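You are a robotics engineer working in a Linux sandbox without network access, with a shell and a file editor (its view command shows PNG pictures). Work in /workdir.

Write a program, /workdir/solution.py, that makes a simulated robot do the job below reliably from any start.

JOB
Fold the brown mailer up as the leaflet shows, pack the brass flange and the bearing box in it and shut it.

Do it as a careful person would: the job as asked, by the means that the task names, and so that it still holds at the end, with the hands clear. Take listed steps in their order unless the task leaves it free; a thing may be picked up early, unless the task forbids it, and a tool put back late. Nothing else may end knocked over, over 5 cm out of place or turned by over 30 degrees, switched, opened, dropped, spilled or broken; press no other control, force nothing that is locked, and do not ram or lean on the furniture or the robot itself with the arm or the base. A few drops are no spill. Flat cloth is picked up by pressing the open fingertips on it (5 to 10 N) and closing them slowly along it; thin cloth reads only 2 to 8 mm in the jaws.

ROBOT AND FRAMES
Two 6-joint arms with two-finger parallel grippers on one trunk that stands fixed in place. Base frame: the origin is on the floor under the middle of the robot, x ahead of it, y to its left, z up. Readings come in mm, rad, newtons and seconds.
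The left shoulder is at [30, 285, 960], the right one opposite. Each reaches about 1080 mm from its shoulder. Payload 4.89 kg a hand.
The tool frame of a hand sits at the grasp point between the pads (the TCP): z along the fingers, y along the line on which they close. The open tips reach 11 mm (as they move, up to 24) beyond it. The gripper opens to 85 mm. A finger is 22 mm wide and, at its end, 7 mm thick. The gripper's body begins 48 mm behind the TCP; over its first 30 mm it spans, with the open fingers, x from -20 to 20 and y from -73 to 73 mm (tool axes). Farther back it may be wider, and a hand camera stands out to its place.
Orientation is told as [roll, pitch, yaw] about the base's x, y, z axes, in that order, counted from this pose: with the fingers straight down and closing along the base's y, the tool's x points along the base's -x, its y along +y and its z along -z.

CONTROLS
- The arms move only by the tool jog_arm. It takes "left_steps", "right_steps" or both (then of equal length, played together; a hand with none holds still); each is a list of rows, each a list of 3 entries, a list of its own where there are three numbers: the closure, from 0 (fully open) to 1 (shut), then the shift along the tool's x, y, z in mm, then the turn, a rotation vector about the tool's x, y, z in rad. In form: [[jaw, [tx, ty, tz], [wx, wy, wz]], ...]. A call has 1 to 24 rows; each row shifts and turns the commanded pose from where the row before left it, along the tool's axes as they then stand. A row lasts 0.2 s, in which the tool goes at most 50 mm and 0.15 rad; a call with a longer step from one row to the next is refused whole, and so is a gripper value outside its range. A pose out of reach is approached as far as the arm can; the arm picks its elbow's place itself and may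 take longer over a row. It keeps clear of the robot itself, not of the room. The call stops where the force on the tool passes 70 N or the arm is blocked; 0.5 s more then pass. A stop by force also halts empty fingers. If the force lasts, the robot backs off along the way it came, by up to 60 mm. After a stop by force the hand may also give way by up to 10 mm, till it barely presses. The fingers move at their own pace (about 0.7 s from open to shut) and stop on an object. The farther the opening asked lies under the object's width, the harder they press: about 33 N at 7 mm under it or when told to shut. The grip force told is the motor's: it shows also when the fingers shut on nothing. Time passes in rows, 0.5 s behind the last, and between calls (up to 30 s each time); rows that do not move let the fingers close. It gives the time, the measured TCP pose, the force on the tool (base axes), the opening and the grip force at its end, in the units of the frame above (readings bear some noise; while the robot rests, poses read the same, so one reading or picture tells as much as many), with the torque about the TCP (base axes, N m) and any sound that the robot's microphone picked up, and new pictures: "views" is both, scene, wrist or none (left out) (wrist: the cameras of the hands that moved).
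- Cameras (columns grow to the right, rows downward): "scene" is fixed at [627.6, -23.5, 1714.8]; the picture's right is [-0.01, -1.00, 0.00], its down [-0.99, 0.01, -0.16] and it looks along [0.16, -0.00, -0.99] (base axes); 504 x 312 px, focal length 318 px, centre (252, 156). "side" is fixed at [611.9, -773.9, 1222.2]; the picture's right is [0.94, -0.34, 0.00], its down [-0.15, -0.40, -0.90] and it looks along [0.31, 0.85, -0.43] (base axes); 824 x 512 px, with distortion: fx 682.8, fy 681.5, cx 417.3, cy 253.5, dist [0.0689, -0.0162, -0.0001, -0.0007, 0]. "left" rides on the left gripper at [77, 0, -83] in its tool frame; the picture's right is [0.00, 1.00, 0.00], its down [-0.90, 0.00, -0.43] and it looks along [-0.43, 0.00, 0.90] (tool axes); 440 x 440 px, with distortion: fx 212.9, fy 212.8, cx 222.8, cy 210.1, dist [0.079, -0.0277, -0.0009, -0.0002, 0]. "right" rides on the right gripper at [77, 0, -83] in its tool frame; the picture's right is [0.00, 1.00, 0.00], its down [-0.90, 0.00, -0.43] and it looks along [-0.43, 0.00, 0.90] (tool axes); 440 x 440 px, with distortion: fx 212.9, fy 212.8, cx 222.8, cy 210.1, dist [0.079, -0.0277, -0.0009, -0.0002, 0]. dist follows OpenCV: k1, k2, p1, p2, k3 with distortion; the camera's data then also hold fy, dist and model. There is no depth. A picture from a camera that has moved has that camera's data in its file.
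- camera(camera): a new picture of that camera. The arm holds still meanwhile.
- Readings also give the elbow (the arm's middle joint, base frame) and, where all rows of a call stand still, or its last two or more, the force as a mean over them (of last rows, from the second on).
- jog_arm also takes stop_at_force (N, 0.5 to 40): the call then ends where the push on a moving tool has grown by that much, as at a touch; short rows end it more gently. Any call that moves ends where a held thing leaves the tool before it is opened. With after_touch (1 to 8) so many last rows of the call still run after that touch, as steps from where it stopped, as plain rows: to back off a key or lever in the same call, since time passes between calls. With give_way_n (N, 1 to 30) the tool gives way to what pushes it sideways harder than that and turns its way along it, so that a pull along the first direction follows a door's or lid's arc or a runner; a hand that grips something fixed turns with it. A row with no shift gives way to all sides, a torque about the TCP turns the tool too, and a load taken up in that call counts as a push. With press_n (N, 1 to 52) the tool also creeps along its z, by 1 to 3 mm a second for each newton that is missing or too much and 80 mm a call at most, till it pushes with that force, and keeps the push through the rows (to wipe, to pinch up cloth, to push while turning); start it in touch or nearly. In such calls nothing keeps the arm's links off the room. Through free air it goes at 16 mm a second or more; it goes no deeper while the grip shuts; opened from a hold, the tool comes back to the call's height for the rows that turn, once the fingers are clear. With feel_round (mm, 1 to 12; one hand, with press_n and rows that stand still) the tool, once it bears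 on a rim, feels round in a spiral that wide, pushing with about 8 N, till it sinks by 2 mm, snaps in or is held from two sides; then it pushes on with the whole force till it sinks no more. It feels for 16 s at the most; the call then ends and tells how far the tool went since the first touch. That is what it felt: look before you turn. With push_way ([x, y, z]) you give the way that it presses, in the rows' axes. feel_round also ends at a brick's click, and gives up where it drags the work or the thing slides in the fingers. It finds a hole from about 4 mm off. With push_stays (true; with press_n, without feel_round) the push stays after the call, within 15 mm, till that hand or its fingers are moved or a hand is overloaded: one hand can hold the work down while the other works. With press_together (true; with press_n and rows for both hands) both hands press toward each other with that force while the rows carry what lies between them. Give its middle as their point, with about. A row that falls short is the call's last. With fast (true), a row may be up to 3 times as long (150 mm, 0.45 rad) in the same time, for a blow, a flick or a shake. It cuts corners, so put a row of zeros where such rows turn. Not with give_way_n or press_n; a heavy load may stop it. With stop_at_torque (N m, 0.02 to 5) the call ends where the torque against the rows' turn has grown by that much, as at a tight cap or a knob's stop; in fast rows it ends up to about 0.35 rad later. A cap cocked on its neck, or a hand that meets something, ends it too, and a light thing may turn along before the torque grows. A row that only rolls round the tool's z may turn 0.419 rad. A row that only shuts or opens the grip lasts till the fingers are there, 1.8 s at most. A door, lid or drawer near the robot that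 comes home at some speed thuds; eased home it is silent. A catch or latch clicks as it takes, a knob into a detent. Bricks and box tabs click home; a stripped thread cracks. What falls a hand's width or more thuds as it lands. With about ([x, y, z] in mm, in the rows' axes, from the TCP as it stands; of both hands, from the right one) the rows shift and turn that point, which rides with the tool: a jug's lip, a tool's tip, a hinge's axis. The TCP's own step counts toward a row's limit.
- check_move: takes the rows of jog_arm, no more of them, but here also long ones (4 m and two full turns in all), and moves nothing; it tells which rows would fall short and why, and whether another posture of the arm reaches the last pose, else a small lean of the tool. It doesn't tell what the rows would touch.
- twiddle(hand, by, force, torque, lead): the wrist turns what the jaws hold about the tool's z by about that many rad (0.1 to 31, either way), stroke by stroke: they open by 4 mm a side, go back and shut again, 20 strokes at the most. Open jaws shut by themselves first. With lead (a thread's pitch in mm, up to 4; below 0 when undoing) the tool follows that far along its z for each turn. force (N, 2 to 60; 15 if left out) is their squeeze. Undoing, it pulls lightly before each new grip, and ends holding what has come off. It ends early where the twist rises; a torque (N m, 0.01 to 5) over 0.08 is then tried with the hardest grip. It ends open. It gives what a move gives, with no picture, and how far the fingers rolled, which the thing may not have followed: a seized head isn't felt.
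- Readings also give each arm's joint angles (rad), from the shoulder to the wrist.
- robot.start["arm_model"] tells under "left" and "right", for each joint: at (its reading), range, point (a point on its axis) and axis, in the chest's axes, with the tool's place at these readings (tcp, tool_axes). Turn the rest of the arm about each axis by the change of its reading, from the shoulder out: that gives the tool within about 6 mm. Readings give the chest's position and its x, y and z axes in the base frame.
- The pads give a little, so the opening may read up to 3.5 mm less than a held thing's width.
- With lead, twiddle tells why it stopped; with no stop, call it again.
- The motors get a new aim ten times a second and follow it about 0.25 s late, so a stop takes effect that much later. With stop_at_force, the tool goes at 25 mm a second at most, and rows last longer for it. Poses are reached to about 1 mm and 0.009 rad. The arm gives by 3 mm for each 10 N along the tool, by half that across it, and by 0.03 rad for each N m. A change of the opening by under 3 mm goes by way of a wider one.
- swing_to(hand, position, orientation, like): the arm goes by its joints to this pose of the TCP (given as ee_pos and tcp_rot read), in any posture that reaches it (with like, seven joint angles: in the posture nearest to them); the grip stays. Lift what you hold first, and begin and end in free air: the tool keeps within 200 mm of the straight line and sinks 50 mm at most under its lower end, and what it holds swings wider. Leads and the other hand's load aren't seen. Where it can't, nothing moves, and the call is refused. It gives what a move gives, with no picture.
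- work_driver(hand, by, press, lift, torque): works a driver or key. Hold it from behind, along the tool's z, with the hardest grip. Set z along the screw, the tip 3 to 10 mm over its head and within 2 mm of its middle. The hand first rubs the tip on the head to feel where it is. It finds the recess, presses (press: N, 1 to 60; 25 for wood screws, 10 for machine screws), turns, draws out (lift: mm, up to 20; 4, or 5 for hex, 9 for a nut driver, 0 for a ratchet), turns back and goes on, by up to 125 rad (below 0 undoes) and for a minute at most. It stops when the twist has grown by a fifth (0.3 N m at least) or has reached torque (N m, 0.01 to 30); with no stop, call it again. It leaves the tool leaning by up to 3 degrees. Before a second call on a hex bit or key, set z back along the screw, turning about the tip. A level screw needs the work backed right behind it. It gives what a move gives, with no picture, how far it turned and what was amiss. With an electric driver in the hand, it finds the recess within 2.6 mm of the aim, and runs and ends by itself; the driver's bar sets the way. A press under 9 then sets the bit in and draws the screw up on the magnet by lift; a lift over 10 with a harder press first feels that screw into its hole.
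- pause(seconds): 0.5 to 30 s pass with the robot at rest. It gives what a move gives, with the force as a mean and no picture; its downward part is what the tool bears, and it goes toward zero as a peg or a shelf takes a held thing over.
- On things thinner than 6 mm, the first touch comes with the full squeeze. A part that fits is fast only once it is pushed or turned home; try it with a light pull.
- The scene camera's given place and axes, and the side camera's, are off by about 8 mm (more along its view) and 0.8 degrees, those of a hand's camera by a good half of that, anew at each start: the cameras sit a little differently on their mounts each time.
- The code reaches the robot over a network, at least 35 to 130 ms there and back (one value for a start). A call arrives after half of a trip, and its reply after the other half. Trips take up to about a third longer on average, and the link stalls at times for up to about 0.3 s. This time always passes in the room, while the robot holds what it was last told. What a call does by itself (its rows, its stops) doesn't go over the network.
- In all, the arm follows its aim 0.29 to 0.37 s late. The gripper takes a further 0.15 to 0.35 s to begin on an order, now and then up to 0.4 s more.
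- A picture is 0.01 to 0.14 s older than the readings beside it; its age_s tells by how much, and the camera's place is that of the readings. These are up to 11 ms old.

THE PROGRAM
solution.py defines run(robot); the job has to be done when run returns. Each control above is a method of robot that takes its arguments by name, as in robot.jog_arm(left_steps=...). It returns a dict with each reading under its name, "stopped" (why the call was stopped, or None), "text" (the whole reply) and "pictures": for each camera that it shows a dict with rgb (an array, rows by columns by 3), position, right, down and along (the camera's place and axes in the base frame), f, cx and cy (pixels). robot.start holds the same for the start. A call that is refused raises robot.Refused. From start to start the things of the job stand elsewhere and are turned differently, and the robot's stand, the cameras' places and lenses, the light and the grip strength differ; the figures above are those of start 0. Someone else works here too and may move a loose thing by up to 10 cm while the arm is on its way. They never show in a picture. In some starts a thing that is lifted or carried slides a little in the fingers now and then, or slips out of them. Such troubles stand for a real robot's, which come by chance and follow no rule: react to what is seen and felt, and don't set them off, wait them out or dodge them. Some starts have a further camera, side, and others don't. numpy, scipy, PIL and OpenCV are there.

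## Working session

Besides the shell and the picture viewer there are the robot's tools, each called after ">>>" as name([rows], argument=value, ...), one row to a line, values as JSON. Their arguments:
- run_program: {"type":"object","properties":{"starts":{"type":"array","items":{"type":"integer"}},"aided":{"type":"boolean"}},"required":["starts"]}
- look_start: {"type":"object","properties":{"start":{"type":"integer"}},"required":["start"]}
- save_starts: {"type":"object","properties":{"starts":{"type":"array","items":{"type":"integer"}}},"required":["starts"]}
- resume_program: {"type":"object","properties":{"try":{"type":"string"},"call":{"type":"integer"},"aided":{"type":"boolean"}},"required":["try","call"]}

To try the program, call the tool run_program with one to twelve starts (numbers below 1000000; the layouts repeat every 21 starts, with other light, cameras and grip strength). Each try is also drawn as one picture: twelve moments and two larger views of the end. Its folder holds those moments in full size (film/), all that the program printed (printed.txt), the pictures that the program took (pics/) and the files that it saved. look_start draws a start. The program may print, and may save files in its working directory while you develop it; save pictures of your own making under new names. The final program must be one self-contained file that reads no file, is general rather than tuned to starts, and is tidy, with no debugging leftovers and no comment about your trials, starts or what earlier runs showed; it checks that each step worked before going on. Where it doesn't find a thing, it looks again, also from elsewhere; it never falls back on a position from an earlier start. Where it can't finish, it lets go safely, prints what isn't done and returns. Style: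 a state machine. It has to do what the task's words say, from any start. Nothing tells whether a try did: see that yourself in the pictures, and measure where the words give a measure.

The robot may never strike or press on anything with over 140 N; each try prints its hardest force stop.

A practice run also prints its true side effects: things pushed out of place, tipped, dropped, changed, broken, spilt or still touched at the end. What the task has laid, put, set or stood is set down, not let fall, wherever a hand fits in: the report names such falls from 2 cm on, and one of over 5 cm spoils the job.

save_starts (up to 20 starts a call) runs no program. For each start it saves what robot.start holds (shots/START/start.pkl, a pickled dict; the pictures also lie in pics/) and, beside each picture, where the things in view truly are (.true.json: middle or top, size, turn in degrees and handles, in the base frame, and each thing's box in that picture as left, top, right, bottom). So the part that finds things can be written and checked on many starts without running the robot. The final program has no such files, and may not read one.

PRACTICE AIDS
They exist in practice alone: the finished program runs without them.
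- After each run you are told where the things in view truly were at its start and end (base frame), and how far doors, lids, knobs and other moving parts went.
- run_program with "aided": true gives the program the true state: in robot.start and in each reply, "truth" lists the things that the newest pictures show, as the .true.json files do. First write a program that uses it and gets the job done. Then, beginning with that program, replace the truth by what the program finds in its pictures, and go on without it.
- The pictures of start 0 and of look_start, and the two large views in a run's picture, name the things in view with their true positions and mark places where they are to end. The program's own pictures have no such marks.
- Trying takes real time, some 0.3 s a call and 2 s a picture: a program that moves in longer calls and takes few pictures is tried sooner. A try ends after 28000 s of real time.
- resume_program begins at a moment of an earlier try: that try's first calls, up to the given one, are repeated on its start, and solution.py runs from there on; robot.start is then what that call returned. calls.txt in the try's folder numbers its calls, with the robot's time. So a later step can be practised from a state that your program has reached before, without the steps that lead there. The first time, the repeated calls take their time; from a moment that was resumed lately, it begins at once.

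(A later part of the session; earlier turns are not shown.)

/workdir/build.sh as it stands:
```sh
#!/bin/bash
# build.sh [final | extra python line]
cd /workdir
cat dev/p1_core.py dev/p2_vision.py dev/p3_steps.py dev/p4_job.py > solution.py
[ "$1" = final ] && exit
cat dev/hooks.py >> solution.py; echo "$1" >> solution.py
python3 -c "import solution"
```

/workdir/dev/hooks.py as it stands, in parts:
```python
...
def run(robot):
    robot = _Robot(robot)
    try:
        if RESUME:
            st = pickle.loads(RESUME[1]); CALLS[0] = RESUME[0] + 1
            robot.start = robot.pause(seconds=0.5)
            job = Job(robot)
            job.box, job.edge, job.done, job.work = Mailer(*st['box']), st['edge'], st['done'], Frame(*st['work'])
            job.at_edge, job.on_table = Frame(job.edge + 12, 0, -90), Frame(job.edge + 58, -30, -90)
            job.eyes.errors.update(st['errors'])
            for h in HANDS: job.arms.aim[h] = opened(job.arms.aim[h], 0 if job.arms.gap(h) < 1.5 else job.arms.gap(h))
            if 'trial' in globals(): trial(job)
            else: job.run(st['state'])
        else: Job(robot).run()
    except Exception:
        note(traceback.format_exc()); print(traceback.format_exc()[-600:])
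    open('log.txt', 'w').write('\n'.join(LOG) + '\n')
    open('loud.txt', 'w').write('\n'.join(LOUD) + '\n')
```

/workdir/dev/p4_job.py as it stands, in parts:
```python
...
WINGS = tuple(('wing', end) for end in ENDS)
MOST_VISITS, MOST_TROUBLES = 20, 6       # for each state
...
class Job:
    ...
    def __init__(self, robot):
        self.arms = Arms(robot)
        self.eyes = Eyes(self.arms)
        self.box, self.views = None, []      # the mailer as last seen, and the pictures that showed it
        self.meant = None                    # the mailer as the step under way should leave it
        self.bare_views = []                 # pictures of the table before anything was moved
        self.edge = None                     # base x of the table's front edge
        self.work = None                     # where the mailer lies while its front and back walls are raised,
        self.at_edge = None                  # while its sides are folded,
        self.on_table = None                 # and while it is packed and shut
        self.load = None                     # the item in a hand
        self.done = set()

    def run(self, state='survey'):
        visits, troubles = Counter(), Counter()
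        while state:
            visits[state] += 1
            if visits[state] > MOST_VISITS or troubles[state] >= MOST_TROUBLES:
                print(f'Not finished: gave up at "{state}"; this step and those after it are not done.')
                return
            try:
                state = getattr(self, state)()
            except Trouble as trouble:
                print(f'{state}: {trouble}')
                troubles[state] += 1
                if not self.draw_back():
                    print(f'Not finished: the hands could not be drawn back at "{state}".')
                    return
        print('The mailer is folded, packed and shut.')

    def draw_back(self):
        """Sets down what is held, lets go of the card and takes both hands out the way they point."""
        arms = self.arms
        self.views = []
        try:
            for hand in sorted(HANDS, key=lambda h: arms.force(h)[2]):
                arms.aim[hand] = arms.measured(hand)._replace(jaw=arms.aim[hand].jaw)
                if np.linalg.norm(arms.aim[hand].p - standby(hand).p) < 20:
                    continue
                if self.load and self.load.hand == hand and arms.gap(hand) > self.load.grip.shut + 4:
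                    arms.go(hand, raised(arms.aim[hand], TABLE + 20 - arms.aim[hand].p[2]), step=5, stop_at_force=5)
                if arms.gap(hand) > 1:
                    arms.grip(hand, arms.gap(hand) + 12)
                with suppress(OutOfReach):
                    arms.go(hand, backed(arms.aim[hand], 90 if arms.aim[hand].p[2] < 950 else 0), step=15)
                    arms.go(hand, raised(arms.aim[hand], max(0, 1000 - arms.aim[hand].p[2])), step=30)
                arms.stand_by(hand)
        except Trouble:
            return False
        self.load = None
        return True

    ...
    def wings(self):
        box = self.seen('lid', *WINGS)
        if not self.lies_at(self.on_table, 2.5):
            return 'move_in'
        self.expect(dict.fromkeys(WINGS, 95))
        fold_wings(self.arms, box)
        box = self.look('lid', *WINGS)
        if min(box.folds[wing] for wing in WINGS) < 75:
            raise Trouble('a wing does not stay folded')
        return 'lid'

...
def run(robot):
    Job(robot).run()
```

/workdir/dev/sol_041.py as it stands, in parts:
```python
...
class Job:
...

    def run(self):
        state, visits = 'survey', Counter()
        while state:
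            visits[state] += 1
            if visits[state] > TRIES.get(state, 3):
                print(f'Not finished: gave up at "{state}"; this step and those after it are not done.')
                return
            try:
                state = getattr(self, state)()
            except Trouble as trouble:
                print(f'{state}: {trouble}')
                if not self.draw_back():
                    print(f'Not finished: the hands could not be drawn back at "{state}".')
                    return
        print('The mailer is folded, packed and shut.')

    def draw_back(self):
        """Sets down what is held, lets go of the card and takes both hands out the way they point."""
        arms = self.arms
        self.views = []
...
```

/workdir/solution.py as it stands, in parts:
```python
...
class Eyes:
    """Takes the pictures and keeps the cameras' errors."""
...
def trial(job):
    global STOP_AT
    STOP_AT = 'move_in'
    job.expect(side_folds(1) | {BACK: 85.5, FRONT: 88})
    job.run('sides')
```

```bash
cd /workdir && python3 - <<'E'
p='dev/p4_job.py'; s=open(p).read()
old=s[s.index("    def run(self, state="):s.index("    def draw_back")]
new='''    def run(self):
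        visits, troubles = Counter(), Counter()
        while self.state:
            state = self.state
            visits[state] += 1
            if visits[state] > MOST_VISITS or troubles[state] >= MOST_TROUBLES:
                print(f'Not finished: gave up at "{state}"; this step and those after it are not done.')
                return
            try:
                self.state = getattr(self, state)()
            except Trouble as trouble:
                print(f'{state}: {trouble}')
                troubles[state] += 1
                if not self.draw_back():
                    print(f'Not finished: the hands could not be drawn back at "{state}".')
                    return
        print('The mailer is folded, packed and shut.')

'''
s=s.replace(old,new)
s=s.replace("        self.eyes = Eyes(self.arms)\n","        self.eyes = Eyes(self.arms)\n        self.state = 'survey'\n")
s=s.replace("for wing in WINGS) < 75:","for wing in WINGS) < 84:")
open(p,'w').write(s)
p='dev/hooks.py'; s=open(p).read()
s=s.replace("            if 'trial' in globals(): trial(job)\n            else: job.run(st['state'])","            job.state = st['state']\n            if 'trial' in globals(): trial(job)\n            else: job.run()")
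open(p,'w').write(s)
E
./build.sh final && python3 -c "import solution" && cp solution.py dev/final_054.py && wc -l solution.py
```

```text
1356 solution.py
```

>>> run_program(starts=[20,21,22,23,24,25,26,27,28,29])

```text
start 20: the program ran to its end; ended at 794 s after 437 calls; force stops 0; side effects: none; picture: runs/054_start20/film.png
truly, at the start (base frame, mm): brown mailer middle [717.0, 81.0, 741.0], turned -76.0 degrees; brass flange middle [809.0, -246.0, 748.0], turned -154.0 degrees; brown mailer inside top [721.0, 82.0, 743.0], turned -76.0 degrees; bearing box middle [732.0, 361.0, 749.0], turned -176.0 degrees; brown mailer right front ear middle [664.0, -44.0, 741.0], turned to -0.0 degrees (shut 90.0, open 0.0); brown mailer left inner wall middle [672.0, 259.0, 741.0], turned to 0.0 degrees (shut 90.0, open 0.0); brown mailer left wall top middle [680.0, 228.0, 741.0], turned to 0.0 degrees (shut 90.0, open 0.0); brown mailer left front ear middle [611.0, 166.0, 741.0], turned to -0.0 degrees (shut 90.0, open 0.0); brown mailer left outer wall middle [688.0, 196.0, 741.0], turned to -0.0 degrees (shut 90.0, open 0.0); brown mailer front wall middle [636.0, 61.0, 741.0], turned to 0.0 degrees (shut 90.0, open 0.0); brown mailer right wall top middle [754.0, -65.0, 741.0], turned to 0.0 degrees (shut 90.0, open 0.0); brown mailer right inner wall middle [762.0, -96.0, 741.0], turned to 0.0 degrees (shut 90.0, open 0.0); brown mailer right outer wall middle [746.0, -33.0, 741.0], turned to -0.0 degrees (shut 90.0, open 0.0); brown mailer left back ear middle [770.0, 207.0, 741.0], turned to 0.0 degrees (shut 90.0, open 0.0); brown mailer right back ear middle [823.0, -4.0, 741.0], turned to 0.0 degrees (shut 90.0, open 0.0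)
truly, at the end (base frame, mm): brown mailer middle [628.0, -28.0, 741.0], turned -90.0 degrees; brass flange middle [629.0, -54.0, 751.0], turned -164.0 degrees; brown mailer inside top [632.0, -28.0, 743.0], turned -90.0 degrees; bearing box middle [624.0, 10.0, 752.0], turned -180.0 degrees; brown mailer right wall top middle [628.0, -114.0, 801.0], turned to 88.5 degrees (shut 90.0, open 0.0); brown mailer right front ear middle [597.0, -113.0, 770.0], turned to 89.5 degrees (shut 90.0, open 0.0); brown mailer right outer wall middle [628.0, -117.0, 771.0], turned to 89.5 degrees (shut 90.0, open 0.0); brown mailer right inner wall middle [628.0, -110.0, 772.0], turned to 90.8 degrees (shut 90.0, open 0.0); brown mailer right lid wing middle [629.0, -104.0, 777.0], turned to 94.1 degrees (shut 90.0, open 0.0); brown mailer right back ear middle [658.0, -113.0, 769.0], turned to 89.5 degrees (shut 90.0, open 0.0); brown mailer left wall top middle [629.0, 57.0, 800.0], turned to 90.9 degrees (shut 90.0, open 0.0); brown mailer left front ear middle [598.0, 57.0, 770.0], turned to 89.5 degrees (shut 90.0, open 0.0); brown mailer left outer wall middle [629.0, 60.0, 771.0], turned to 89.5 degrees (shut 90.0, open 0.0); brown mailer left inner wall middle [629.0, 53.0, 771.0], turned to 88.5 degrees (shut 90.0, open 0.0); brown mailer left lid wing middle [629.0, 48.0, 777.0], turned to 92.9 degrees (shut 90.0, open 0.0); brown mailer left back ear middle [658.0, 57.0, 769.0], turned to 89.5 degrees (shut 90.0, open 0.0)
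truly, parts that move: brown mailer right front ear turns from 90 (shut) to 0 (open) degrees: -0 at the start, -36.4 to 144.8 on the way, 89.5 at the end; brown mailer left inner wall turns from 90 (shut) to 0 (open) degrees: 0 at the start, 0 to 109.6 on the way, 88.5 at the end; brown mailer left wall top turns from 90 (shut) to 0 (open) degrees: 0 at the start, 0 to 98.3 on the way, 90.9 at the end; brown mailer left front ear turns from 90 (shut) to 0 (open) degrees: -0 at the start, -36.4 to 145.3 on the way, 89.5 at the end; brown mailer left outer wall turns from 90 (shut) to 0 (open) degrees: -0 at the start, -1.9 to 90.4 on the way, 89.5 at the end; brown mailer front wall turns from 90 (shut) to 0 (open) degrees: 0 at the start, -0.1 to 148.9 on the way, 88.7 at the end; brown mailer right wall top turns from 90 (shut) to 0 (open) degrees: 0 at the start, -0.1 to 97.2 on the way, 88.5 at the end; brown mailer right inner wall turns from 90 (shut) to 0 (open) degrees: 0 at the start, 0 to 109.8 on the way, 90.8 at the end
pack: the brass flange is not in the jaws
The mailer is folded, packed and shut.

start 21: the program ran to its end; ended at 820 s after 441 calls; force stops 0; side effects: none; picture: runs/054_start21/film.png
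truly, at the start (base frame, mm): brown mailer middle [730.0, -39.0, 741.0], turned -104.0 degrees; brass flange middle [863.0, -244.0, 748.0], turned -62.0 degrees; brown mailer inside top [734.0, -40.0, 743.0], turned -104.0 degrees; bearing box middle [905.0, 182.0, 749.0], turned 33.0 degrees; brown mailer left front ear middle [675.0, 86.0, 741.0], turned to -0.0 degrees (shut 90.0, open 0.0); brown mailer left inner wall middle [773.0, 139.0, 741.0], turned to 0.0 degrees (shut 90.0, open 0.0); brown mailer left wall top middle [765.0, 108.0, 741.0], turned to 0.0 degrees (shut 90.0, open 0.0); brown mailer left outer wall middle [757.0, 76.0, 741.0], turned to -0.0 degrees (shut 90.0, open 0.0); brown mailer front wall middle [649.0, -20.0, 741.0], turned to -0.0 degrees (shut 90.0, open 0.0); brown mailer left back ear middle [835.0, 47.0, 741.0], turned to 0.0 degrees (shut 90.0, open 0.0)
truly, at the end (base frame, mm): brown mailer middle [678.0, -33.0, 741.0], turned -89.0 degrees; brass flange middle [680.0, -62.0, 751.0], turned -67.0 degrees; brown mailer inside top [682.0, -33.0, 743.0], turned -89.0 degrees; bearing box middle [677.0, 4.0, 752.0], turned 2.0 degrees; brown mailer right wall top middle [680.0, -118.0, 801.0], turned to 90.1 degrees (shut 90.0, open 0.0); brown mailer right front ear middle [649.0, -119.0, 770.0], turned to 89.5 degrees (shut 90.0, open 0.0); brown mailer right outer wall middle [680.0, -122.0, 771.0], turned to 89.5 degrees (shut 90.0, open 0.0); brown mailer right inner wall middle [680.0, -115.0, 772.0], turned to 89.2 degrees (shut 90.0, open 0.0); brown mailer right lid wing middle [680.0, -110.0, 777.0], turned to 91.6 degrees (shut 90.0, open 0.0); brown mailer right back ear middle [709.0, -118.0, 769.0], turned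 to 89.5 degrees (shut 90.0, open 0.0); brown mailer left wall top middle [676.0, 52.0, 801.0], turned to 89.0 degrees (shut 90.0, open 0.0); brown mailer left front ear middle [646.0, 51.0, 770.0], turned to 89.5 degrees (shut 90.0, open 0.0); brown mailer front wall middle [623.0, -34.0, 771.0], turned to 88.9 degrees (shut 90.0, open 0.0); brown mailer tuck flap middle [627.0, -34.0, 770.0], turned to 88.3 degrees (shut 90.0, open 0.0); brown mailer left outer wall middle [676.0, 55.0, 771.0], turned to 89.5 degrees (shut 90.0, open 0.0); brown mailer lid middle [678.0, -33.0, 798.0], turned to 91.2 degrees (shut 90.0, open 0.0)
truly, parts that move: brown mailer left front ear turns from 90 (shut) to 0 (open) degrees: -0 at the start, -30.1 to 144.3 on the way, 89.5 at the end; brown mailer left inner wall turns from 90 (shut) to 0 (open) degrees: 0 at the start, 0 to 109.7 on the way, 90.3 at the end; brown mailer left wall top turns from 90 (shut) to 0 (open) degrees: 0 at the start, -0.1 to 93.7 on the way, 89 at the end; brown mailer left outer wall turns from 90 (shut) to 0 (open) degrees: -0 at the start, -0.1 to 90.4 on the way, 89.5 at the end; brown mailer front wall turns from 90 (shut) to 0 (open) degrees: -0 at the start, -0 to 147.5 on the way, 88.9 at the end; brown mailer left back ear turns from 90 (shut) to 0 (open) degrees: 0 at the start, -24.7 to 142.2 on the way, 89.5 at the end; brown mailer right inner wall turns from 90 (shut) to 0 (open) degrees: 0 at the start, 0 to 109.4 on the way, 89.2 at the end; brown mailer right wall top turns from 90 (shut) to 0 (open) degrees: 0 at the start, 0 to 93.7 on the way, 90.1 at the end
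The mailer is folded, packed and shut.

start 22: the program ran to its end; ended at 772 s after 413 calls; force stops 0; side effects: none; picture: runs/054_start22/film.png
truly, at the start (base frame, mm): brown mailer middle [859.0, 125.0, 741.0], turned 65.0 degrees; brass flange middle [821.0, -270.0, 748.0], turned 134.0 degrees; brown mailer inside top [855.0, 127.0, 743.0], turned 65.0 degrees; bearing box middle [704.0, 364.0, 749.0], turned 174.0 degrees; brown mailer right lid wing middle [751.0, 285.0, 741.0], turned to 0.0 degrees (shut 90.0, open 0.0); brown mailer left inner wall middle [780.0, -41.0, 741.0], turned to 0.0 degrees (shut 90.0, open 0.0); brown mailer tuck flap middle [638.0, 229.0, 741.0], turned to -0.0 degrees (shut 90.0, open 0.0); brown mailer left wall top middle [794.0, -12.0, 741.0], turned to 0.0 degrees (shut 90.0, open 0.0); brown mailer right back ear middle [831.0, 258.0, 741.0], turned to 0.0 degrees (shut 90.0, open 0.0); brown mailer lid middle [709.0, 196.0, 741.0], turned to -0.0 degrees (shut 90.0, open 0.0); brown mailer left outer wall middle [808.0, 18.0, 741.0], turned to -0.0 degrees (shut 90.0, open 0.0); brown mailer left back ear middle [738.0, 62.0, 741.0], turned to 0.0 degrees (shut 90.0, open 0.0); brown mailer back wall middle [783.0, 161.0, 741.0], turned to -0.0 degrees (shut 90.0, open 0.0); brown mailer right inner wall middle [937.0, 290.0, 741.0], turned to 0.0 degrees (shut 90.0, open 0.0); brown mailer left lid wing middle [666.0, 107.0, 741.0], turned to 0.0 degrees (shut 90.0, open 0.0); brown mailer right wall top middle [923.0, 261.0, 741.0], turned to 0.0 degrees (shut 90.0, open 0.0)
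truly, at the end (base frame, mm): brown mailer middle [629.0, -30.0, 741.0], turned -91.0 degrees; brass flange middle [627.0, -57.0, 751.0], turned 123.0 degrees; brown mailer inside top [633.0, -30.0, 743.0], turned -91.0 degrees; bearing box middle [628.0, 9.0, 752.0], turned -180.0 degrees; brown mailer right wall top middle [628.0, -115.0, 800.0], turned to 91.0 degrees (shut 90.0, open 0.0); brown mailer right front ear middle [597.0, -115.0, 770.0], turned to 89.5 degrees (shut 90.0, open 0.0); brown mailer right outer wall middle [628.0, -118.0, 771.0], turned to 89.5 degrees (shut 90.0, open 0.0); brown mailer right inner wall middle [628.0, -111.0, 771.0], turned to 88.4 degrees (shut 90.0, open 0.0); brown mailer right lid wing middle [629.0, -106.0, 777.0], turned to 92.9 degrees (shut 90.0, open 0.0); brown mailer right back ear middle [658.0, -115.0, 769.0], turned to 89.5 degrees (shut 90.0, open 0.0); brown mailer left wall top middle [630.0, 55.0, 800.0], turned to 92.1 degrees (shut 90.0, open 0.0); brown mailer left front ear middle [599.0, 56.0, 770.0], turned to 89.5 degrees (shut 90.0, open 0.0); brown mailer left outer wall middle [630.0, 59.0, 771.0], turned to 89.5 degrees (shut 90.0, open 0.0); brown mailer left inner wall middle [630.0, 52.0, 771.0], turned to 87.2 degrees (shut 90.0, open 0.0); brown mailer left lid wing middle [630.0, 46.0, 777.0], turned to 93.1 degrees (shut 90.0, open 0.0); brown mailer lid middle [629.0, -30.0, 798.0], turned to 91.2 degrees (shut 90.0, open 0.0)
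truly, parts that move: brown mailer right lid wing turns from 90 (shut) to 0 (open) degrees: 0 at the start, 0 to 168.9 on the way, 92.9 at the end; brown mailer left inner wall turns from 90 (shut) to 0 (open) degrees: 0 at the start, 0 to 110 on the way, 87.2 at the end; brown mailer tuck flap turns from 90 (shut) to 0 (open) degrees: -0 at the start, -0.1 to 116.1 on the way, 88.3 at the end; brown mailer left wall top turns from 90 (shut) to 0 (open) degrees: 0 at the start, -0.1 to 97 on the way, 92.1 at the end; brown mailer right back ear turns from 90 (shut) to 0 (open) degrees: 0 at the start, -27.1 to 141.4 on the way, 89.5 at the end; brown mailer lid turns from 90 (shut) to 0 (open) degrees: -0 at the start, -2.2 to 91.2 on the way, 91.2 at the end; brown mailer left outer wall turns from 90 (shut) to 0 (open) degrees: -0 at the start, -2 to 90.3 on the way, 89.5 at the end; brown mailer left back ear turns from 90 (shut) to 0 (open) degrees: 0 at the start, -27.1 to 141.6 on the way, 89.5 at the end
The mailer is folded, packed and shut.

start 23: the program ran to its end; ended at 811 s after 451 calls; force stops 0; side effects: none; picture: runs/054_start23/film.png
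truly, at the start (base frame, mm): brown mailer middle [798.0, 190.0, 741.0], turned -136.0 degrees; brass flange middle [757.0, -156.0, 748.0], turned -103.0 degrees; brown mailer inside top [800.0, 187.0, 743.0], turned -136.0 degrees; bearing box middle [715.0, 408.0, 749.0], turned -126.0 degrees; brown mailer front wall middle [740.0, 250.0, 741.0], turned to 0.0 degrees (shut 90.0, open 0.0); brown mailer left front ear middle [819.0, 324.0, 741.0], turned to -0.0 degrees (shut 90.0, open 0.0); brown mailer right front ear middle [662.0, 174.0, 741.0], turned to -0.0 degrees (shut 90.0, open 0.0); brown mailer right inner wall middle [666.0, 63.0, 741.0], turned to 0.0 degrees (shut 90.0, open 0.0); brown mailer right wall top middle [689.0, 85.0, 741.0], turned to 0.0 degrees (shut 90.0, open 0.0); brown mailer left outer wall middle [883.0, 272.0, 741.0], turned to -0.0 degrees (shut 90.0, open 0.0); brown mailer right outer wall middle [713.0, 108.0, 741.0], turned to -0.0 degrees (shut 90.0, open 0.0); brown mailer left wall top middle [906.0, 295.0, 741.0], turned to 0.0 degrees (shut 90.0, open 0.0); brown mailer right back ear middle [777.0, 55.0, 741.0], turned to 0.0 degrees (shut 90.0, open 0.0); brown mailer left inner wall middle [930.0, 317.0, 741.0], turned to 0.0 degrees (shut 90.0, open 0.0); brown mailer right lid wing middle [842.0, 2.0, 741.0], turned to 0.0 degrees (shut 90.0, open 0.0); brown mailer back wall middle [856.0, 130.0, 741.0], turned to -0.0 degrees (shut 90.0, open 0.0)
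truly, at the end (base frame, mm): brown mailer middle [681.0, -29.0, 741.0], turned -90.0 degrees; brass flange middle [683.0, -56.0, 751.0], turned -116.0 degrees; brown mailer inside top [685.0, -29.0, 743.0], turned -90.0 degrees; bearing box middle [682.0, 9.0, 752.0], turned -90.0 degrees; brown mailer right wall top middle [680.0, -114.0, 801.0], turned to 90.4 degrees (shut 90.0, open 0.0); brown mailer right front ear middle [650.0, -114.0, 770.0], turned to 89.5 degrees (shut 90.0, open 0.0); brown mailer right outer wall middle [680.0, -117.0, 771.0], turned to 89.5 degrees (shut 90.0, open 0.0); brown mailer right inner wall middle [680.0, -110.0, 771.0], turned to 88.9 degrees (shut 90.0, open 0.0); brown mailer right lid wing middle [681.0, -105.0, 777.0], turned to 92.6 degrees (shut 90.0, open 0.0); brown mailer right back ear middle [710.0, -114.0, 769.0], turned to 89.5 degrees (shut 90.0, open 0.0); brown mailer left wall top middle [682.0, 56.0, 801.0], turned to 88.6 degrees (shut 90.0, open 0.0); brown mailer left front ear middle [651.0, 57.0, 770.0], turned to 89.5 degrees (shut 90.0, open 0.0); brown mailer left outer wall middle [682.0, 60.0, 771.0], turned to 89.5 degrees (shut 90.0, open 0.0); brown mailer left inner wall middle [682.0, 53.0, 772.0], turned to 90.7 degrees (shut 90.0, open 0.0); brown mailer front wall middle [627.0, -28.0, 771.0], turned to 89.1 degrees (shut 90.0, open 0.0); brown mailer left lid wing middle [682.0, 47.0, 777.0], turned to 91.9 degrees (shut 90.0, open 0.0)
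truly, parts that move: brown mailer front wall turns from 90 (shut) to 0 (open) degrees: 0 at the start, 0 to 148.4 on the way, 89.1 at the end; brown mailer left front ear turns from 90 (shut) to 0 (open) degrees: -0 at the start, -34.1 to 143.2 on the way, 89.5 at the end; brown mailer right front ear turns from 90 (shut) to 0 (open) degrees: -0 at the start, -34.1 to 143.3 on the way, 89.5 at the end; brown mailer right inner wall turns from 90 (shut) to 0 (open) degrees: 0 at the start, 0 to 110.1 on the way, 88.9 at the end; brown mailer right wall top turns from 90 (shut) to 0 (open) degrees: 0 at the start, 0 to 97.8 on the way, 90.4 at the end; brown mailer left outer wall turns from 90 (shut) to 0 (open) degrees: -0 at the start, -0 to 90.4 on the way, 89.5 at the end; brown mailer right outer wall turns from 90 (shut) to 0 (open) degrees: -0 at the start, -1.9 to 90.4 on the way, 89.5 at the end; brown mailer left wall top turns from 90 (shut) to 0 (open) degrees: 0 at the start, 0 to 98.4 on the way, 88.6 at the end
pack: stopped in row 9 (left hand): the held thing left the tool; the commanded pose is now the measured one
The mailer is folded, packed and shut.

start 24: the program ran to its end; ended at 789 s after 408 calls; force stops 0; side effects: none; picture: runs/054_start24/film.png
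truly, at the start (base frame, mm): brown mailer middle [769.0, 23.0, 741.0], turned -137.0 degrees; brass flange middle [695.0, -189.0, 748.0], turned -120.0 degrees; brown mailer inside top [772.0, 20.0, 743.0], turned -137.0 degrees; bearing box middle [772.0, 443.0, 749.0], turned 63.0 degrees; brown mailer right inner wall middle [636.0, -103.0, 741.0], turned to 0.0 degrees (shut 90.0, open 0.0); brown mailer right wall top middle [660.0, -80.0, 741.0], turned to 0.0 degrees (shut 90.0, open 0.0); brown mailer right back ear middle [747.0, -111.0, 741.0], turned to 0.0 degrees (shut 90.0, open 0.0); brown mailer right outer wall middle [684.0, -58.0, 741.0], turned to -0.0 degrees (shut 90.0, open 0.0); brown mailer right lid wing middle [812.0, -165.0, 741.0], turned to 0.0 degrees (shut 90.0, open 0.0); brown mailer right front ear middle [634.0, 8.0, 741.0], turned to -0.0 degrees (shut 90.0, open 0.0); brown mailer back wall middle [827.0, -38.0, 741.0], turned to -0.0 degrees (shut 90.0, open 0.0); brown mailer lid middle [883.0, -97.0, 741.0], turned to -0.0 degrees (shut 90.0, open 0.0); brown mailer front wall middle [712.0, 84.0, 741.0], turned to 0.0 degrees (shut 90.0, open 0.0); brown mailer left front ear middle [792.0, 158.0, 741.0], turned to -0.0 degrees (shut 90.0, open 0.0); brown mailer tuck flap middle [937.0, -154.0, 741.0], turned to -0.0 degrees (shut 90.0, open 0.0); brown mailer left back ear middle [905.0, 38.0, 741.0], turned to 0.0 degrees (shut 90.0, open 0.0)
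truly, at the end (base frame, mm): brown mailer middle [619.0, -29.0, 741.0], turned -90.0 degrees; brass flange middle [617.0, -59.0, 751.0], turned -129.0 degrees; brown mailer inside top [623.0, -29.0, 743.0], turned -90.0 degrees; bearing box middle [618.0, 8.0, 752.0], turned 91.0 degrees; brown mailer right wall top middle [619.0, -114.0, 801.0], turned to 89.9 degrees (shut 90.0, open 0.0); brown mailer right front ear middle [588.0, -114.0, 770.0], turned to 89.5 degrees (shut 90.0, open 0.0); brown mailer right outer wall middle [619.0, -117.0, 771.0], turned to 89.5 degrees (shut 90.0, open 0.0); brown mailer right inner wall middle [619.0, -110.0, 772.0], turned to 89.4 degrees (shut 90.0, open 0.0); brown mailer right lid wing middle [620.0, -105.0, 777.0], turned to 93.1 degrees (shut 90.0, open 0.0); brown mailer right back ear middle [649.0, -114.0, 769.0], turned to 89.5 degrees (shut 90.0, open 0.0); brown mailer left wall top middle [619.0, 56.0, 801.0], turned to 88.3 degrees (shut 90.0, open 0.0); brown mailer left front ear middle [589.0, 56.0, 770.0], turned to 89.5 degrees (shut 90.0, open 0.0); brown mailer left outer wall middle [619.0, 60.0, 771.0], turned to 89.5 degrees (shut 90.0, open 0.0); brown mailer left inner wall middle [619.0, 53.0, 772.0], turned to 91.0 degrees (shut 90.0, open 0.0); brown mailer left lid wing middle [620.0, 46.0, 777.0], turned to 95.8 degrees (shut 90.0, open 0.0); brown mailer lid middle [620.0, -29.0, 798.0], turned to 91.2 degrees (shut 90.0, open 0.0)
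truly, parts that move: brown mailer right inner wall turns from 90 (shut) to 0 (open) degrees: 0 at the start, 0 to 109.9 on the way, 89.4 at the end; brown mailer right wall top turns from 90 (shut) to 0 (open) degrees: 0 at the start, 0 to 93.9 on the way, 89.9 at the end; brown mailer right back ear turns from 90 (shut) to 0 (open) degrees: 0 at the start, -27.8 to 141.3 on the way, 89.5 at the end; brown mailer right outer wall turns from 90 (shut) to 0 (open) degrees: -0 at the start, -2 to 90.3 on the way, 89.5 at the end; brown mailer right lid wing turns from 90 (shut) to 0 (open) degrees: 0 at the start, -0.7 to 162.6 on the way, 93.1 at the end; brown mailer right front ear turns from 90 (shut) to 0 (open) degrees: -0 at the start, -30 to 143.5 on the way, 89.5 at the end; brown mailer back wall turns from 90 (shut) to 0 (open) degrees: -0 at the start, -0 to 148.3 on the way, 91.3 at the end; brown mailer lid turns from 90 (shut) to 0 (open) degrees: -0 at the start, -2.1 to 91.2 on the way, 91.2 at the end
The mailer is folded, packed and shut.

start 25: the program ran to its end; ended at 826 s after 444 calls; force stops 0; side effects: none; picture: runs/054_start25/film.png
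truly, at the start (base frame, mm): brown mailer middle [765.0, 133.0, 741.0], turned -66.0 degrees; brass flange middle [682.0, -108.0, 748.0], turned 53.0 degrees; brown mailer inside top [768.0, 134.0, 743.0], turned -66.0 degrees; bearing box middle [802.0, 460.0, 749.0], turned -98.0 degrees; brown mailer left inner wall middle [690.0, 300.0, 741.0], turned to 0.0 degrees (shut 90.0, open 0.0); brown mailer left wall top middle [703.0, 270.0, 741.0], turned to 0.0 degrees (shut 90.0, open 0.0); brown mailer left front ear middle [645.0, 198.0, 741.0], turned to -0.0 degrees (shut 90.0, open 0.0); brown mailer left outer wall middle [717.0, 240.0, 741.0], turned to -0.0 degrees (shut 90.0, open 0.0); brown mailer right front ear middle [734.0, 0.0, 741.0], turned to -0.0 degrees (shut 90.0, open 0.0); brown mailer left back ear middle [795.0, 265.0, 741.0], turned to 0.0 degrees (shut 90.0, open 0.0); brown mailer right inner wall middle [840.0, -35.0, 741.0], turned to 0.0 degrees (shut 90.0, open 0.0); brown mailer front wall middle [689.0, 99.0, 741.0], turned to 0.0 degrees (shut 90.0, open 0.0); brown mailer right wall top middle [826.0, -5.0, 741.0], turned to 0.0 degrees (shut 90.0, open 0.0); brown mailer right outer wall middle [813.0, 25.0, 741.0], turned to -0.0 degrees (shut 90.0, open 0.0); brown mailer left lid wing middle [876.0, 290.0, 741.0], turned to 0.0 degrees (shut 90.0, open 0.0); folded blue shorts middle [772.0, 715.0, 764.0], turned -89.0 degrees
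truly, at the end (base frame, mm): brown mailer middle [631.0, -31.0, 741.0], turned -90.0 degrees; brass flange middle [631.0, -61.0, 751.0], turned 35.0 degrees; brown mailer inside top [635.0, -31.0, 743.0], turned -90.0 degrees; bearing box middle [630.0, 6.0, 752.0], turned -91.0 degrees; brown mailer right wall top middle [630.0, -117.0, 801.0], turned to 88.6 degrees (shut 90.0, open 0.0); brown mailer right front ear middle [599.0, -116.0, 770.0], turned to 89.5 degrees (shut 90.0, open 0.0); brown mailer right outer wall middle [630.0, -120.0, 771.0], turned to 89.5 degrees (shut 90.0, open 0.0); brown mailer right inner wall middle [630.0, -113.0, 772.0], turned to 90.7 degrees (shut 90.0, open 0.0); brown mailer right lid wing middle [631.0, -107.0, 777.0], turned to 93.0 degrees (shut 90.0, open 0.0); brown mailer right back ear middle [660.0, -117.0, 769.0], turned to 89.5 degrees (shut 90.0, open 0.0); brown mailer left wall top middle [631.0, 54.0, 800.0], turned to 92.0 degrees (shut 90.0, open 0.0); brown mailer left front ear middle [600.0, 54.0, 770.0], turned to 89.5 degrees (shut 90.0, open 0.0); brown mailer left outer wall middle [631.0, 57.0, 771.0], turned to 89.5 degrees (shut 90.0, open 0.0); brown mailer left inner wall middle [631.0, 50.0, 771.0], turned to 87.3 degrees (shut 90.0, open 0.0); brown mailer left lid wing middle [632.0, 45.0, 777.0], turned to 92.4 degrees (shut 90.0, open 0.0); brown mailer lid middle [631.0, -31.0, 798.0], turned to 91.2 degrees (shut 90.0, open 0.0)
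truly, parts that move: brown mailer left inner wall turns from 90 (shut) to 0 (open) degrees: 0 at the start, 0 to 109.2 on the way, 87.3 at the end; brown mailer left wall top turns from 90 (shut) to 0 (open) degrees: 0 at the start, 0 to 97.7 on the way, 92 at the end; brown mailer left front ear turns from 90 (shut) to 0 (open) degrees: -0 at the start, -27.9 to 144.4 on the way, 89.5 at the end; brown mailer left outer wall turns from 90 (shut) to 0 (open) degrees: -0 at the start, -2 to 90.4 on the way, 89.5 at the end; brown mailer right front ear turns from 90 (shut) to 0 (open) degrees: -0 at the start, -27.9 to 145.2 on the way, 89.5 at the end; brown mailer left back ear turns from 90 (shut) to 0 (open) degrees: 0 at the start, -28.7 to 145.1 on the way, 89.5 at the end; brown mailer right inner wall turns from 90 (shut) to 0 (open) degrees: 0 at the start, 0 to 108.9 on the way, 90.7 at the end; brown mailer front wall turns from 90 (shut) to 0 (open) degrees: 0 at the start, -0.1 to 147 on the way, 89.1 at the end
clear_table: the brass flange is not in the jaws
clear_table: stopped in row 6 (right hand): the held thing left the tool; the commanded pose is now the measured one
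The mailer is folded, packed and shut.

start 26: the program ran to its end; ended at 809 s after 417 calls; force stops 0; side effects: none; picture: runs/054_start26/film.png
truly, at the start (base frame, mm): brown mailer middle [775.0, 68.0, 741.0], turned -70.0 degrees; brass flange middle [688.0, -144.0, 748.0], turned -18.0 degrees; brown mailer inside top [779.0, 69.0, 743.0], turned -70.0 degrees; bearing box middle [691.0, 465.0, 749.0], turned 62.0 degrees; brown mailer right front ear middle [735.0, -62.0, 741.0], turned to -0.0 degrees (shut 90.0, open 0.0); brown mailer left inner wall middle [713.0, 240.0, 741.0], turned to 0.0 degrees (shut 90.0, open 0.0); brown mailer front wall middle [697.0, 40.0, 741.0], turned to 0.0 degrees (shut 90.0, open 0.0); brown mailer left front ear middle [661.0, 142.0, 741.0], turned to -0.0 degrees (shut 90.0, open 0.0); brown mailer left wall top middle [724.0, 210.0, 741.0], turned to 0.0 degrees (shut 90.0, open 0.0); brown mailer right wall top middle [826.0, -74.0, 741.0], turned to 0.0 degrees (shut 90.0, open 0.0); brown mailer right outer wall middle [815.0, -43.0, 741.0], turned to -0.0 degrees (shut 90.0, open 0.0); brown mailer right inner wall middle [837.0, -104.0, 741.0], turned to 0.0 degrees (shut 90.0, open 0.0); brown mailer left outer wall middle [735.0, 179.0, 741.0], turned to -0.0 degrees (shut 90.0, open 0.0); brown mailer left back ear middle [815.0, 198.0, 741.0], turned to 0.0 degrees (shut 90.0, open 0.0); brown mailer right back ear middle [889.0, -6.0, 741.0], turned to 0.0 degrees (shut 90.0, open 0.0); brown mailer back wall middle [854.0, 96.0, 741.0], turned to -0.0 degrees (shut 90.0, open 0.0)
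truly, at the end (base frame, mm): brown mailer middle [628.0, -29.0, 741.0], turned -90.0 degrees; brass flange middle [631.0, -55.0, 751.0], turned -32.0 degrees; brown mailer inside top [632.0, -29.0, 743.0], turned -90.0 degrees; bearing box middle [628.0, 10.0, 752.0], turned 90.0 degrees; brown mailer right wall top middle [629.0, -114.0, 800.0], turned to 92.4 degrees (shut 90.0, open 0.0); brown mailer right front ear middle [598.0, -114.0, 770.0], turned to 89.5 degrees (shut 90.0, open 0.0); brown mailer right outer wall middle [629.0, -117.0, 771.0], turned to 89.5 degrees (shut 90.0, open 0.0); brown mailer right inner wall middle [629.0, -110.0, 771.0], turned to 86.9 degrees (shut 90.0, open 0.0); brown mailer right lid wing middle [630.0, -104.0, 777.0], turned to 94.0 degrees (shut 90.0, open 0.0); brown mailer right back ear middle [659.0, -114.0, 769.0], turned to 89.5 degrees (shut 90.0, open 0.0); brown mailer left wall top middle [628.0, 57.0, 800.0], turned to 91.1 degrees (shut 90.0, open 0.0); brown mailer left front ear middle [597.0, 56.0, 770.0], turned to 89.5 degrees (shut 90.0, open 0.0); brown mailer left outer wall middle [628.0, 60.0, 771.0], turned to 89.5 degrees (shut 90.0, open 0.0); brown mailer left inner wall middle [628.0, 53.0, 771.0], turned to 88.2 degrees (shut 90.0, open 0.0); brown mailer left lid wing middle [628.0, 47.0, 777.0], turned to 93.3 degrees (shut 90.0, open 0.0); brown mailer lid middle [628.0, -29.0, 798.0], turned to 91.2 degrees (shut 90.0, open 0.0)
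truly, parts that move: brown mailer right front ear turns from 90 (shut) to 0 (open) degrees: -0 at the start, -30.7 to 143 on the way, 89.5 at the end; brown mailer left inner wall turns from 90 (shut) to 0 (open) degrees: 0 at the start, 0 to 109.5 on the way, 88.2 at the end; brown mailer front wall turns from 90 (shut) to 0 (open) degrees: 0 at the start, -0.1 to 147.6 on the way, 89.1 at the end; brown mailer left front ear turns from 90 (shut) to 0 (open) degrees: -0 at the start, -30.7 to 142 on the way, 89.5 at the end; brown mailer left wall top turns from 90 (shut) to 0 (open) degrees: 0 at the start, 0 to 96.8 on the way, 91.1 at the end; brown mailer right wall top turns from 90 (shut) to 0 (open) degrees: 0 at the start, -0.1 to 96 on the way, 92.4 at the end; brown mailer right outer wall turns from 90 (shut) to 0 (open) degrees: -0 at the start, -0.1 to 90.4 on the way, 89.5 at the end; brown mailer right inner wall turns from 90 (shut) to 0 (open) degrees: 0 at the start, 0 to 109.2 on the way, 86.9 at the end
The mailer is folded, packed and shut.

start 27: the program ran to its end; ended at 845 s after 461 calls; force stops 0; side effects: none; picture: runs/054_start27/film.png
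truly, at the start (base frame, mm): brown mailer middle [795.0, 222.0, 741.0], turned -78.0 degrees; brass flange middle [864.0, -78.0, 748.0], turned -151.0 degrees; brown mailer inside top [799.0, 222.0, 743.0], turned -78.0 degrees; bearing box middle [879.0, 477.0, 749.0], turned 123.0 degrees; brown mailer left front ear middle [692.0, 311.0, 741.0], turned to -0.0 degrees (shut 90.0, open 0.0); brown mailer left inner wall middle [757.0, 401.0, 741.0], turned to 0.0 degrees (shut 90.0, open 0.0); brown mailer left wall top middle [763.0, 369.0, 741.0], turned to 0.0 degrees (shut 90.0, open 0.0); brown mailer right inner wall middle [833.0, 42.0, 741.0], turned to 0.0 degrees (shut 90.0, open 0.0); brown mailer left outer wall middle [770.0, 337.0, 741.0], turned to -0.0 degrees (shut 90.0, open 0.0); brown mailer right front ear middle [737.0, 98.0, 741.0], turned to -0.0 degrees (shut 90.0, open 0.0); brown mailer right wall top middle [826.0, 74.0, 741.0], turned to 0.0 degrees (shut 90.0, open 0.0); brown mailer front wall middle [714.0, 204.0, 741.0], turned to 0.0 degrees (shut 90.0, open 0.0); brown mailer right outer wall middle [820.0, 106.0, 741.0], turned to -0.0 degrees (shut 90.0, open 0.0); brown mailer left back ear middle [852.0, 345.0, 741.0], turned to 0.0 degrees (shut 90.0, open 0.0); brown mailer right back ear middle [898.0, 132.0, 741.0], turned to 0.0 degrees (shut 90.0, open 0.0); brown mailer back wall middle [877.0, 239.0, 741.0], turned to -0.0 degrees (shut 90.0, open 0.0)
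truly, at the end (base frame, mm): brown mailer middle [629.0, -30.0, 741.0], turned -90.0 degrees; brass flange middle [628.0, -57.0, 751.0], turned -166.0 degrees; brown mailer inside top [633.0, -30.0, 743.0], turned -90.0 degrees; bearing box middle [627.0, 9.0, 752.0], turned 90.0 degrees; brown mailer right wall top middle [629.0, -115.0, 800.0], turned to 90.8 degrees (shut 90.0, open 0.0); brown mailer right front ear middle [598.0, -115.0, 770.0], turned to 89.5 degrees (shut 90.0, open 0.0); brown mailer right outer wall middle [629.0, -118.0, 771.0], turned to 89.5 degrees (shut 90.0, open 0.0); brown mailer right inner wall middle [629.0, -111.0, 771.0], turned to 88.5 degrees (shut 90.0, open 0.0); brown mailer right lid wing middle [629.0, -105.0, 777.0], turned to 93.7 degrees (shut 90.0, open 0.0); brown mailer right back ear middle [658.0, -115.0, 769.0], turned to 89.5 degrees (shut 90.0, open 0.0); brown mailer left wall top middle [629.0, 55.0, 801.0], turned to 89.3 degrees (shut 90.0, open 0.0); brown mailer left front ear middle [599.0, 55.0, 770.0], turned to 89.5 degrees (shut 90.0, open 0.0); brown mailer left outer wall middle [629.0, 59.0, 771.0], turned to 89.5 degrees (shut 90.0, open 0.0); brown mailer left inner wall middle [629.0, 52.0, 772.0], turned to 90.0 degrees (shut 90.0, open 0.0); brown mailer left lid wing middle [630.0, 45.0, 777.0], turned to 95.9 degrees (shut 90.0, open 0.0); brown mailer lid middle [629.0, -30.0, 798.0], turned to 91.2 degrees (shut 90.0, open 0.0)
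truly, parts that move: brown mailer left front ear turns from 90 (shut) to 0 (open) degrees: -0 at the start, -29.7 to 144 on the way, 89.5 at the end; brown mailer left inner wall turns from 90 (shut) to 0 (open) degrees: 0 at the start, 0 to 109.1 on the way, 90 at the end; brown mailer left wall top turns from 90 (shut) to 0 (open) degrees: 0 at the start, 0 to 96.7 on the way, 89.3 at the end; brown mailer right inner wall turns from 90 (shut) to 0 (open) degrees: 0 at the start, 0 to 109 on the way, 88.5 at the end; brown mailer left outer wall turns from 90 (shut) to 0 (open) degrees: -0 at the start, -2 to 90.4 on the way, 89.5 at the end; brown mailer right front ear turns from 90 (shut) to 0 (open) degrees: -0 at the start, -29.7 to 142.4 on the way, 89.5 at the end; brown mailer right wall top turns from 90 (shut) to 0 (open) degrees: 0 at the start, -0.1 to 96 on the way, 90.8 at the end; brown mailer front wall turns from 90 (shut) to 0 (open) degrees: 0 at the start, -0.1 to 147.4 on the way, 88.9 at the end
pack: stopped in row 11 (right hand): the held thing left the tool; the commanded pose is now the measured one
The mailer is folded, packed and shut.

start 28: the program ran to its end; ended at 864 s after 452 calls; force stops 0; side effects: none; picture: runs/054_start28/film.png
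truly, at the start (base frame, mm): brown mailer middle [867.0, 5.0, 741.0], turned 131.0 degrees; brass flange middle [806.0, -331.0, 748.0], turned 110.0 degrees; brown mailer inside top [864.0, 3.0, 743.0], turned 131.0 degrees; bearing box middle [847.0, 369.0, 749.0], turned 118.0 degrees; brown mailer tuck flap middle [682.0, -153.0, 741.0], turned to -0.0 degrees (shut 90.0, open 0.0); brown mailer lid middle [741.0, -102.0, 741.0], turned to -0.0 degrees (shut 90.0, open 0.0); brown mailer left lid wing middle [805.0, -178.0, 741.0], turned to 0.0 degrees (shut 90.0, open 0.0); brown mailer right lid wing middle [677.0, -28.0, 741.0], turned to 0.0 degrees (shut 90.0, open 0.0); brown mailer back wall middle [803.0, -49.0, 741.0], turned to -0.0 degrees (shut 90.0, open 0.0); brown mailer right inner wall middle [748.0, 144.0, 741.0], turned to 0.0 degrees (shut 90.0, open 0.0); brown mailer left back ear middle [875.0, -131.0, 741.0], turned to 0.0 degrees (shut 90.0, open 0.0); brown mailer right wall top middle [769.0, 120.0, 741.0], turned to 0.0 degrees (shut 90.0, open 0.0); brown mailer right back ear middle [734.0, 34.0, 741.0], turned to 0.0 degrees (shut 90.0, open 0.0); brown mailer right outer wall middle [790.0, 95.0, 741.0], turned to -0.0 degrees (shut 90.0, open 0.0); brown mailer right front ear middle [859.0, 141.0, 741.0], turned to -0.0 degrees (shut 90.0, open 0.0); brown mailer left outer wall middle [944.0, -84.0, 741.0], turned to -0.0 degrees (shut 90.0, open 0.0)
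truly, at the end (base frame, mm): brown mailer middle [738.0, -34.0, 741.0], turned -92.0 degrees; brass flange middle [736.0, -62.0, 751.0], turned 102.0 degrees; brown mailer inside top [742.0, -34.0, 743.0], turned -92.0 degrees; bearing box middle [736.0, 4.0, 752.0], turned 89.0 degrees; brown mailer right front ear middle [705.0, -118.0, 770.0], turned to 89.5 degrees (shut 90.0, open 0.0); brown mailer right wall top middle [736.0, -119.0, 801.0], turned to 88.8 degrees (shut 90.0, open 0.0); brown mailer right outer wall middle [736.0, -122.0, 771.0], turned to 89.5 degrees (shut 90.0, open 0.0); brown mailer right inner wall middle [736.0, -115.0, 772.0], turned to 90.5 degrees (shut 90.0, open 0.0); brown mailer right lid wing middle [737.0, -110.0, 777.0], turned to 93.1 degrees (shut 90.0, open 0.0); brown mailer right back ear middle [766.0, -120.0, 769.0], turned to 89.5 degrees (shut 90.0, open 0.0); brown mailer left front ear middle [710.0, 52.0, 770.0], turned to 89.5 degrees (shut 90.0, open 0.0); brown mailer front wall middle [684.0, -32.0, 771.0], turned to 88.8 degrees (shut 90.0, open 0.0); brown mailer left wall top middle [741.0, 51.0, 801.0], turned to 89.9 degrees (shut 90.0, open 0.0); brown mailer tuck flap middle [687.0, -32.0, 770.0], turned to 88.3 degrees (shut 90.0, open 0.0); brown mailer left outer wall middle [741.0, 55.0, 771.0], turned to 89.5 degrees (shut 90.0, open 0.0); brown mailer lid middle [739.0, -34.0, 798.0], turned to 91.2 degrees (shut 90.0, open 0.0)
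truly, parts that move: brown mailer tuck flap turns from 90 (shut) to 0 (open) degrees: -0 at the start, -0.1 to 115.3 on the way, 88.3 at the end; brown mailer lid turns from 90 (shut) to 0 (open) degrees: -0 at the start, -2.5 to 91.2 on the way, 91.2 at the end; brown mailer left lid wing turns from 90 (shut) to 0 (open) degrees: 0 at the start, 0 to 165 on the way, 92.8 at the end; brown mailer right lid wing turns from 90 (shut) to 0 (open) degrees: 0 at the start, -1.5 to 164.1 on the way, 93.1 at the end; brown mailer back wall turns from 90 (shut) to 0 (open) degrees: -0 at the start, -0 to 147.1 on the way, 91.3 at the end; brown mailer right inner wall turns from 90 (shut) to 0 (open) degrees: 0 at the start, 0 to 109.2 on the way, 90.5 at the end; brown mailer left back ear turns from 90 (shut) to 0 (open) degrees: 0 at the start, -25.3 to 143.5 on the way, 89.5 at the end; brown mailer right wall top turns from 90 (shut) to 0 (open) degrees: 0 at the start, 0 to 97.5 on the way, 88.8 at the end
pack: stopped in row 11 (left hand): the held thing left the tool; the commanded pose is now the measured one
pack: the bearing box is not in the jaws
pack: stopped in row 3 (right hand): the held thing left the tool; the commanded pose is now the measured one
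The mailer is folded, packed and shut.

start 29: the program ran to its end; ended at 801 s after 405 calls; force stops 0; side effects: none; picture: runs/054_start29/film.png
truly, at the start (base frame, mm): brown mailer middle [761.0, -10.0, 741.0], turned -74.0 degrees; brass flange middle [671.0, -281.0, 748.0], turned 34.0 degrees; brown mailer inside top [765.0, -9.0, 743.0], turned -74.0 degrees; bearing box middle [901.0, 258.0, 749.0], turned 98.0 degrees; brown mailer left inner wall middle [710.0, 165.0, 741.0], turned to 0.0 degrees (shut 90.0, open 0.0); brown mailer left wall top middle [719.0, 134.0, 741.0], turned to 0.0 degrees (shut 90.0, open 0.0); brown mailer left outer wall middle [728.0, 103.0, 741.0], turned to -0.0 degrees (shut 90.0, open 0.0); brown mailer left back ear middle [810.0, 117.0, 741.0], turned to 0.0 degrees (shut 90.0, open 0.0); brown mailer left front ear middle [652.0, 71.0, 741.0], turned to -0.0 degrees (shut 90.0, open 0.0); brown mailer right front ear middle [713.0, -138.0, 741.0], turned to -0.0 degrees (shut 90.0, open 0.0); brown mailer left lid wing middle [893.0, 131.0, 741.0], turned to 0.0 degrees (shut 90.0, open 0.0); brown mailer right inner wall middle [813.0, -186.0, 741.0], turned to 0.0 degrees (shut 90.0, open 0.0); brown mailer right wall top middle [804.0, -155.0, 741.0], turned to 0.0 degrees (shut 90.0, open 0.0); brown mailer front wall middle [682.0, -34.0, 741.0], turned to 0.0 degrees (shut 90.0, open 0.0); brown mailer right outer wall middle [795.0, -124.0, 741.0], turned to -0.0 degrees (shut 90.0, open 0.0)
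truly, at the end (base frame, mm): brown mailer middle [633.0, -27.0, 741.0], turned -90.0 degrees; brass flange middle [633.0, -56.0, 751.0], turned 21.0 degrees; brown mailer inside top [637.0, -27.0, 743.0], turned -90.0 degrees; bearing box middle [632.0, 8.0, 752.0], turned 90.0 degrees; brown mailer right wall top middle [633.0, -113.0, 801.0], turned to 90.3 degrees (shut 90.0, open 0.0); brown mailer right front ear middle [602.0, -112.0, 770.0], turned to 89.5 degrees (shut 90.0, open 0.0); brown mailer right outer wall middle [633.0, -116.0, 771.0], turned to 89.5 degrees (shut 90.0, open 0.0); brown mailer right inner wall middle [633.0, -109.0, 771.0], turned to 89.0 degrees (shut 90.0, open 0.0); brown mailer right lid wing middle [634.0, -103.0, 777.0], turned to 93.8 degrees (shut 90.0, open 0.0); brown mailer right back ear middle [662.0, -113.0, 769.0], turned to 89.5 degrees (shut 90.0, open 0.0); brown mailer left wall top middle [634.0, 58.0, 801.0], turned to 89.1 degrees (shut 90.0, open 0.0); brown mailer left front ear middle [603.0, 58.0, 770.0], turned to 89.5 degrees (shut 90.0, open 0.0); brown mailer left outer wall middle [634.0, 61.0, 771.0], turned to 89.5 degrees (shut 90.0, open 0.0); brown mailer left inner wall middle [634.0, 54.0, 772.0], turned to 90.2 degrees (shut 90.0, open 0.0); brown mailer left lid wing middle [635.0, 48.0, 777.0], turned to 93.1 degrees (shut 90.0, open 0.0); brown mailer lid middle [634.0, -27.0, 798.0], turned to 91.2 degrees (shut 90.0, open 0.0)
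truly, parts that move: brown mailer left inner wall turns from 90 (shut) to 0 (open) degrees: 0 at the start, 0 to 109.4 on the way, 90.2 at the end; brown mailer left wall top turns from 90 (shut) to 0 (open) degrees: 0 at the start, 0 to 98.1 on the way, 89.1 at the end; brown mailer left outer wall turns from 90 (shut) to 0 (open) degrees: -0 at the start, -1.9 to 90.4 on the way, 89.5 at the end; brown mailer left back ear turns from 90 (shut) to 0 (open) degrees: 0 at the start, -28.3 to 143.7 on the way, 89.5 at the end; brown mailer left front ear turns from 90 (shut) to 0 (open) degrees: -0 at the start, -28.7 to 142.2 on the way, 89.5 at the end; brown mailer right front ear turns from 90 (shut) to 0 (open) degrees: -0 at the start, -28.7 to 141.2 on the way, 89.5 at the end; brown mailer left lid wing turns from 90 (shut) to 0 (open) degrees: 0 at the start, -0.1 to 163.6 on the way, 93.1 at the end; brown mailer right inner wall turns from 90 (shut) to 0 (open) degrees: 0 at the start, 0 to 109 on the way, 89 at the end
The mailer is folded, packed and shut.
```

```bash
cd /workdir; ls runs/054_start20 runs/054_start20/film; python3 - <<'E'
from PIL import Image, ImageDraw
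import glob
ims=[]
for s in range(20,30):
    f=sorted(glob.glob(f'runs/054_start{s}/pics/*_right.png'))[-1]
    im=Image.open(f).convert('RGB').crop((130,50,320,220)).resize((285,255),Image.LANCZOS); ImageDraw.Draw(im).text((3,3),str(s),fill='yellow'); ims.append(im)
W=Image.new('RGB',(285*5,510))
for i,im in enumerate(ims): W.paste(im,(285*(i%5),255*(i//5)))
W.save('view/a.png')
E
```

```text
runs/054_start20:
calls.txt
film
film.png
pics
printed.txt
solution.py

runs/054_start20/film:
00_0s.png
01_35s.png
02_59s.png
03_99s.png
04_140s.png
05_209s.png
06_296s.png
07_412s.png
08_543s.png
09_636s.png
10_711s.png
11_794s.png
```

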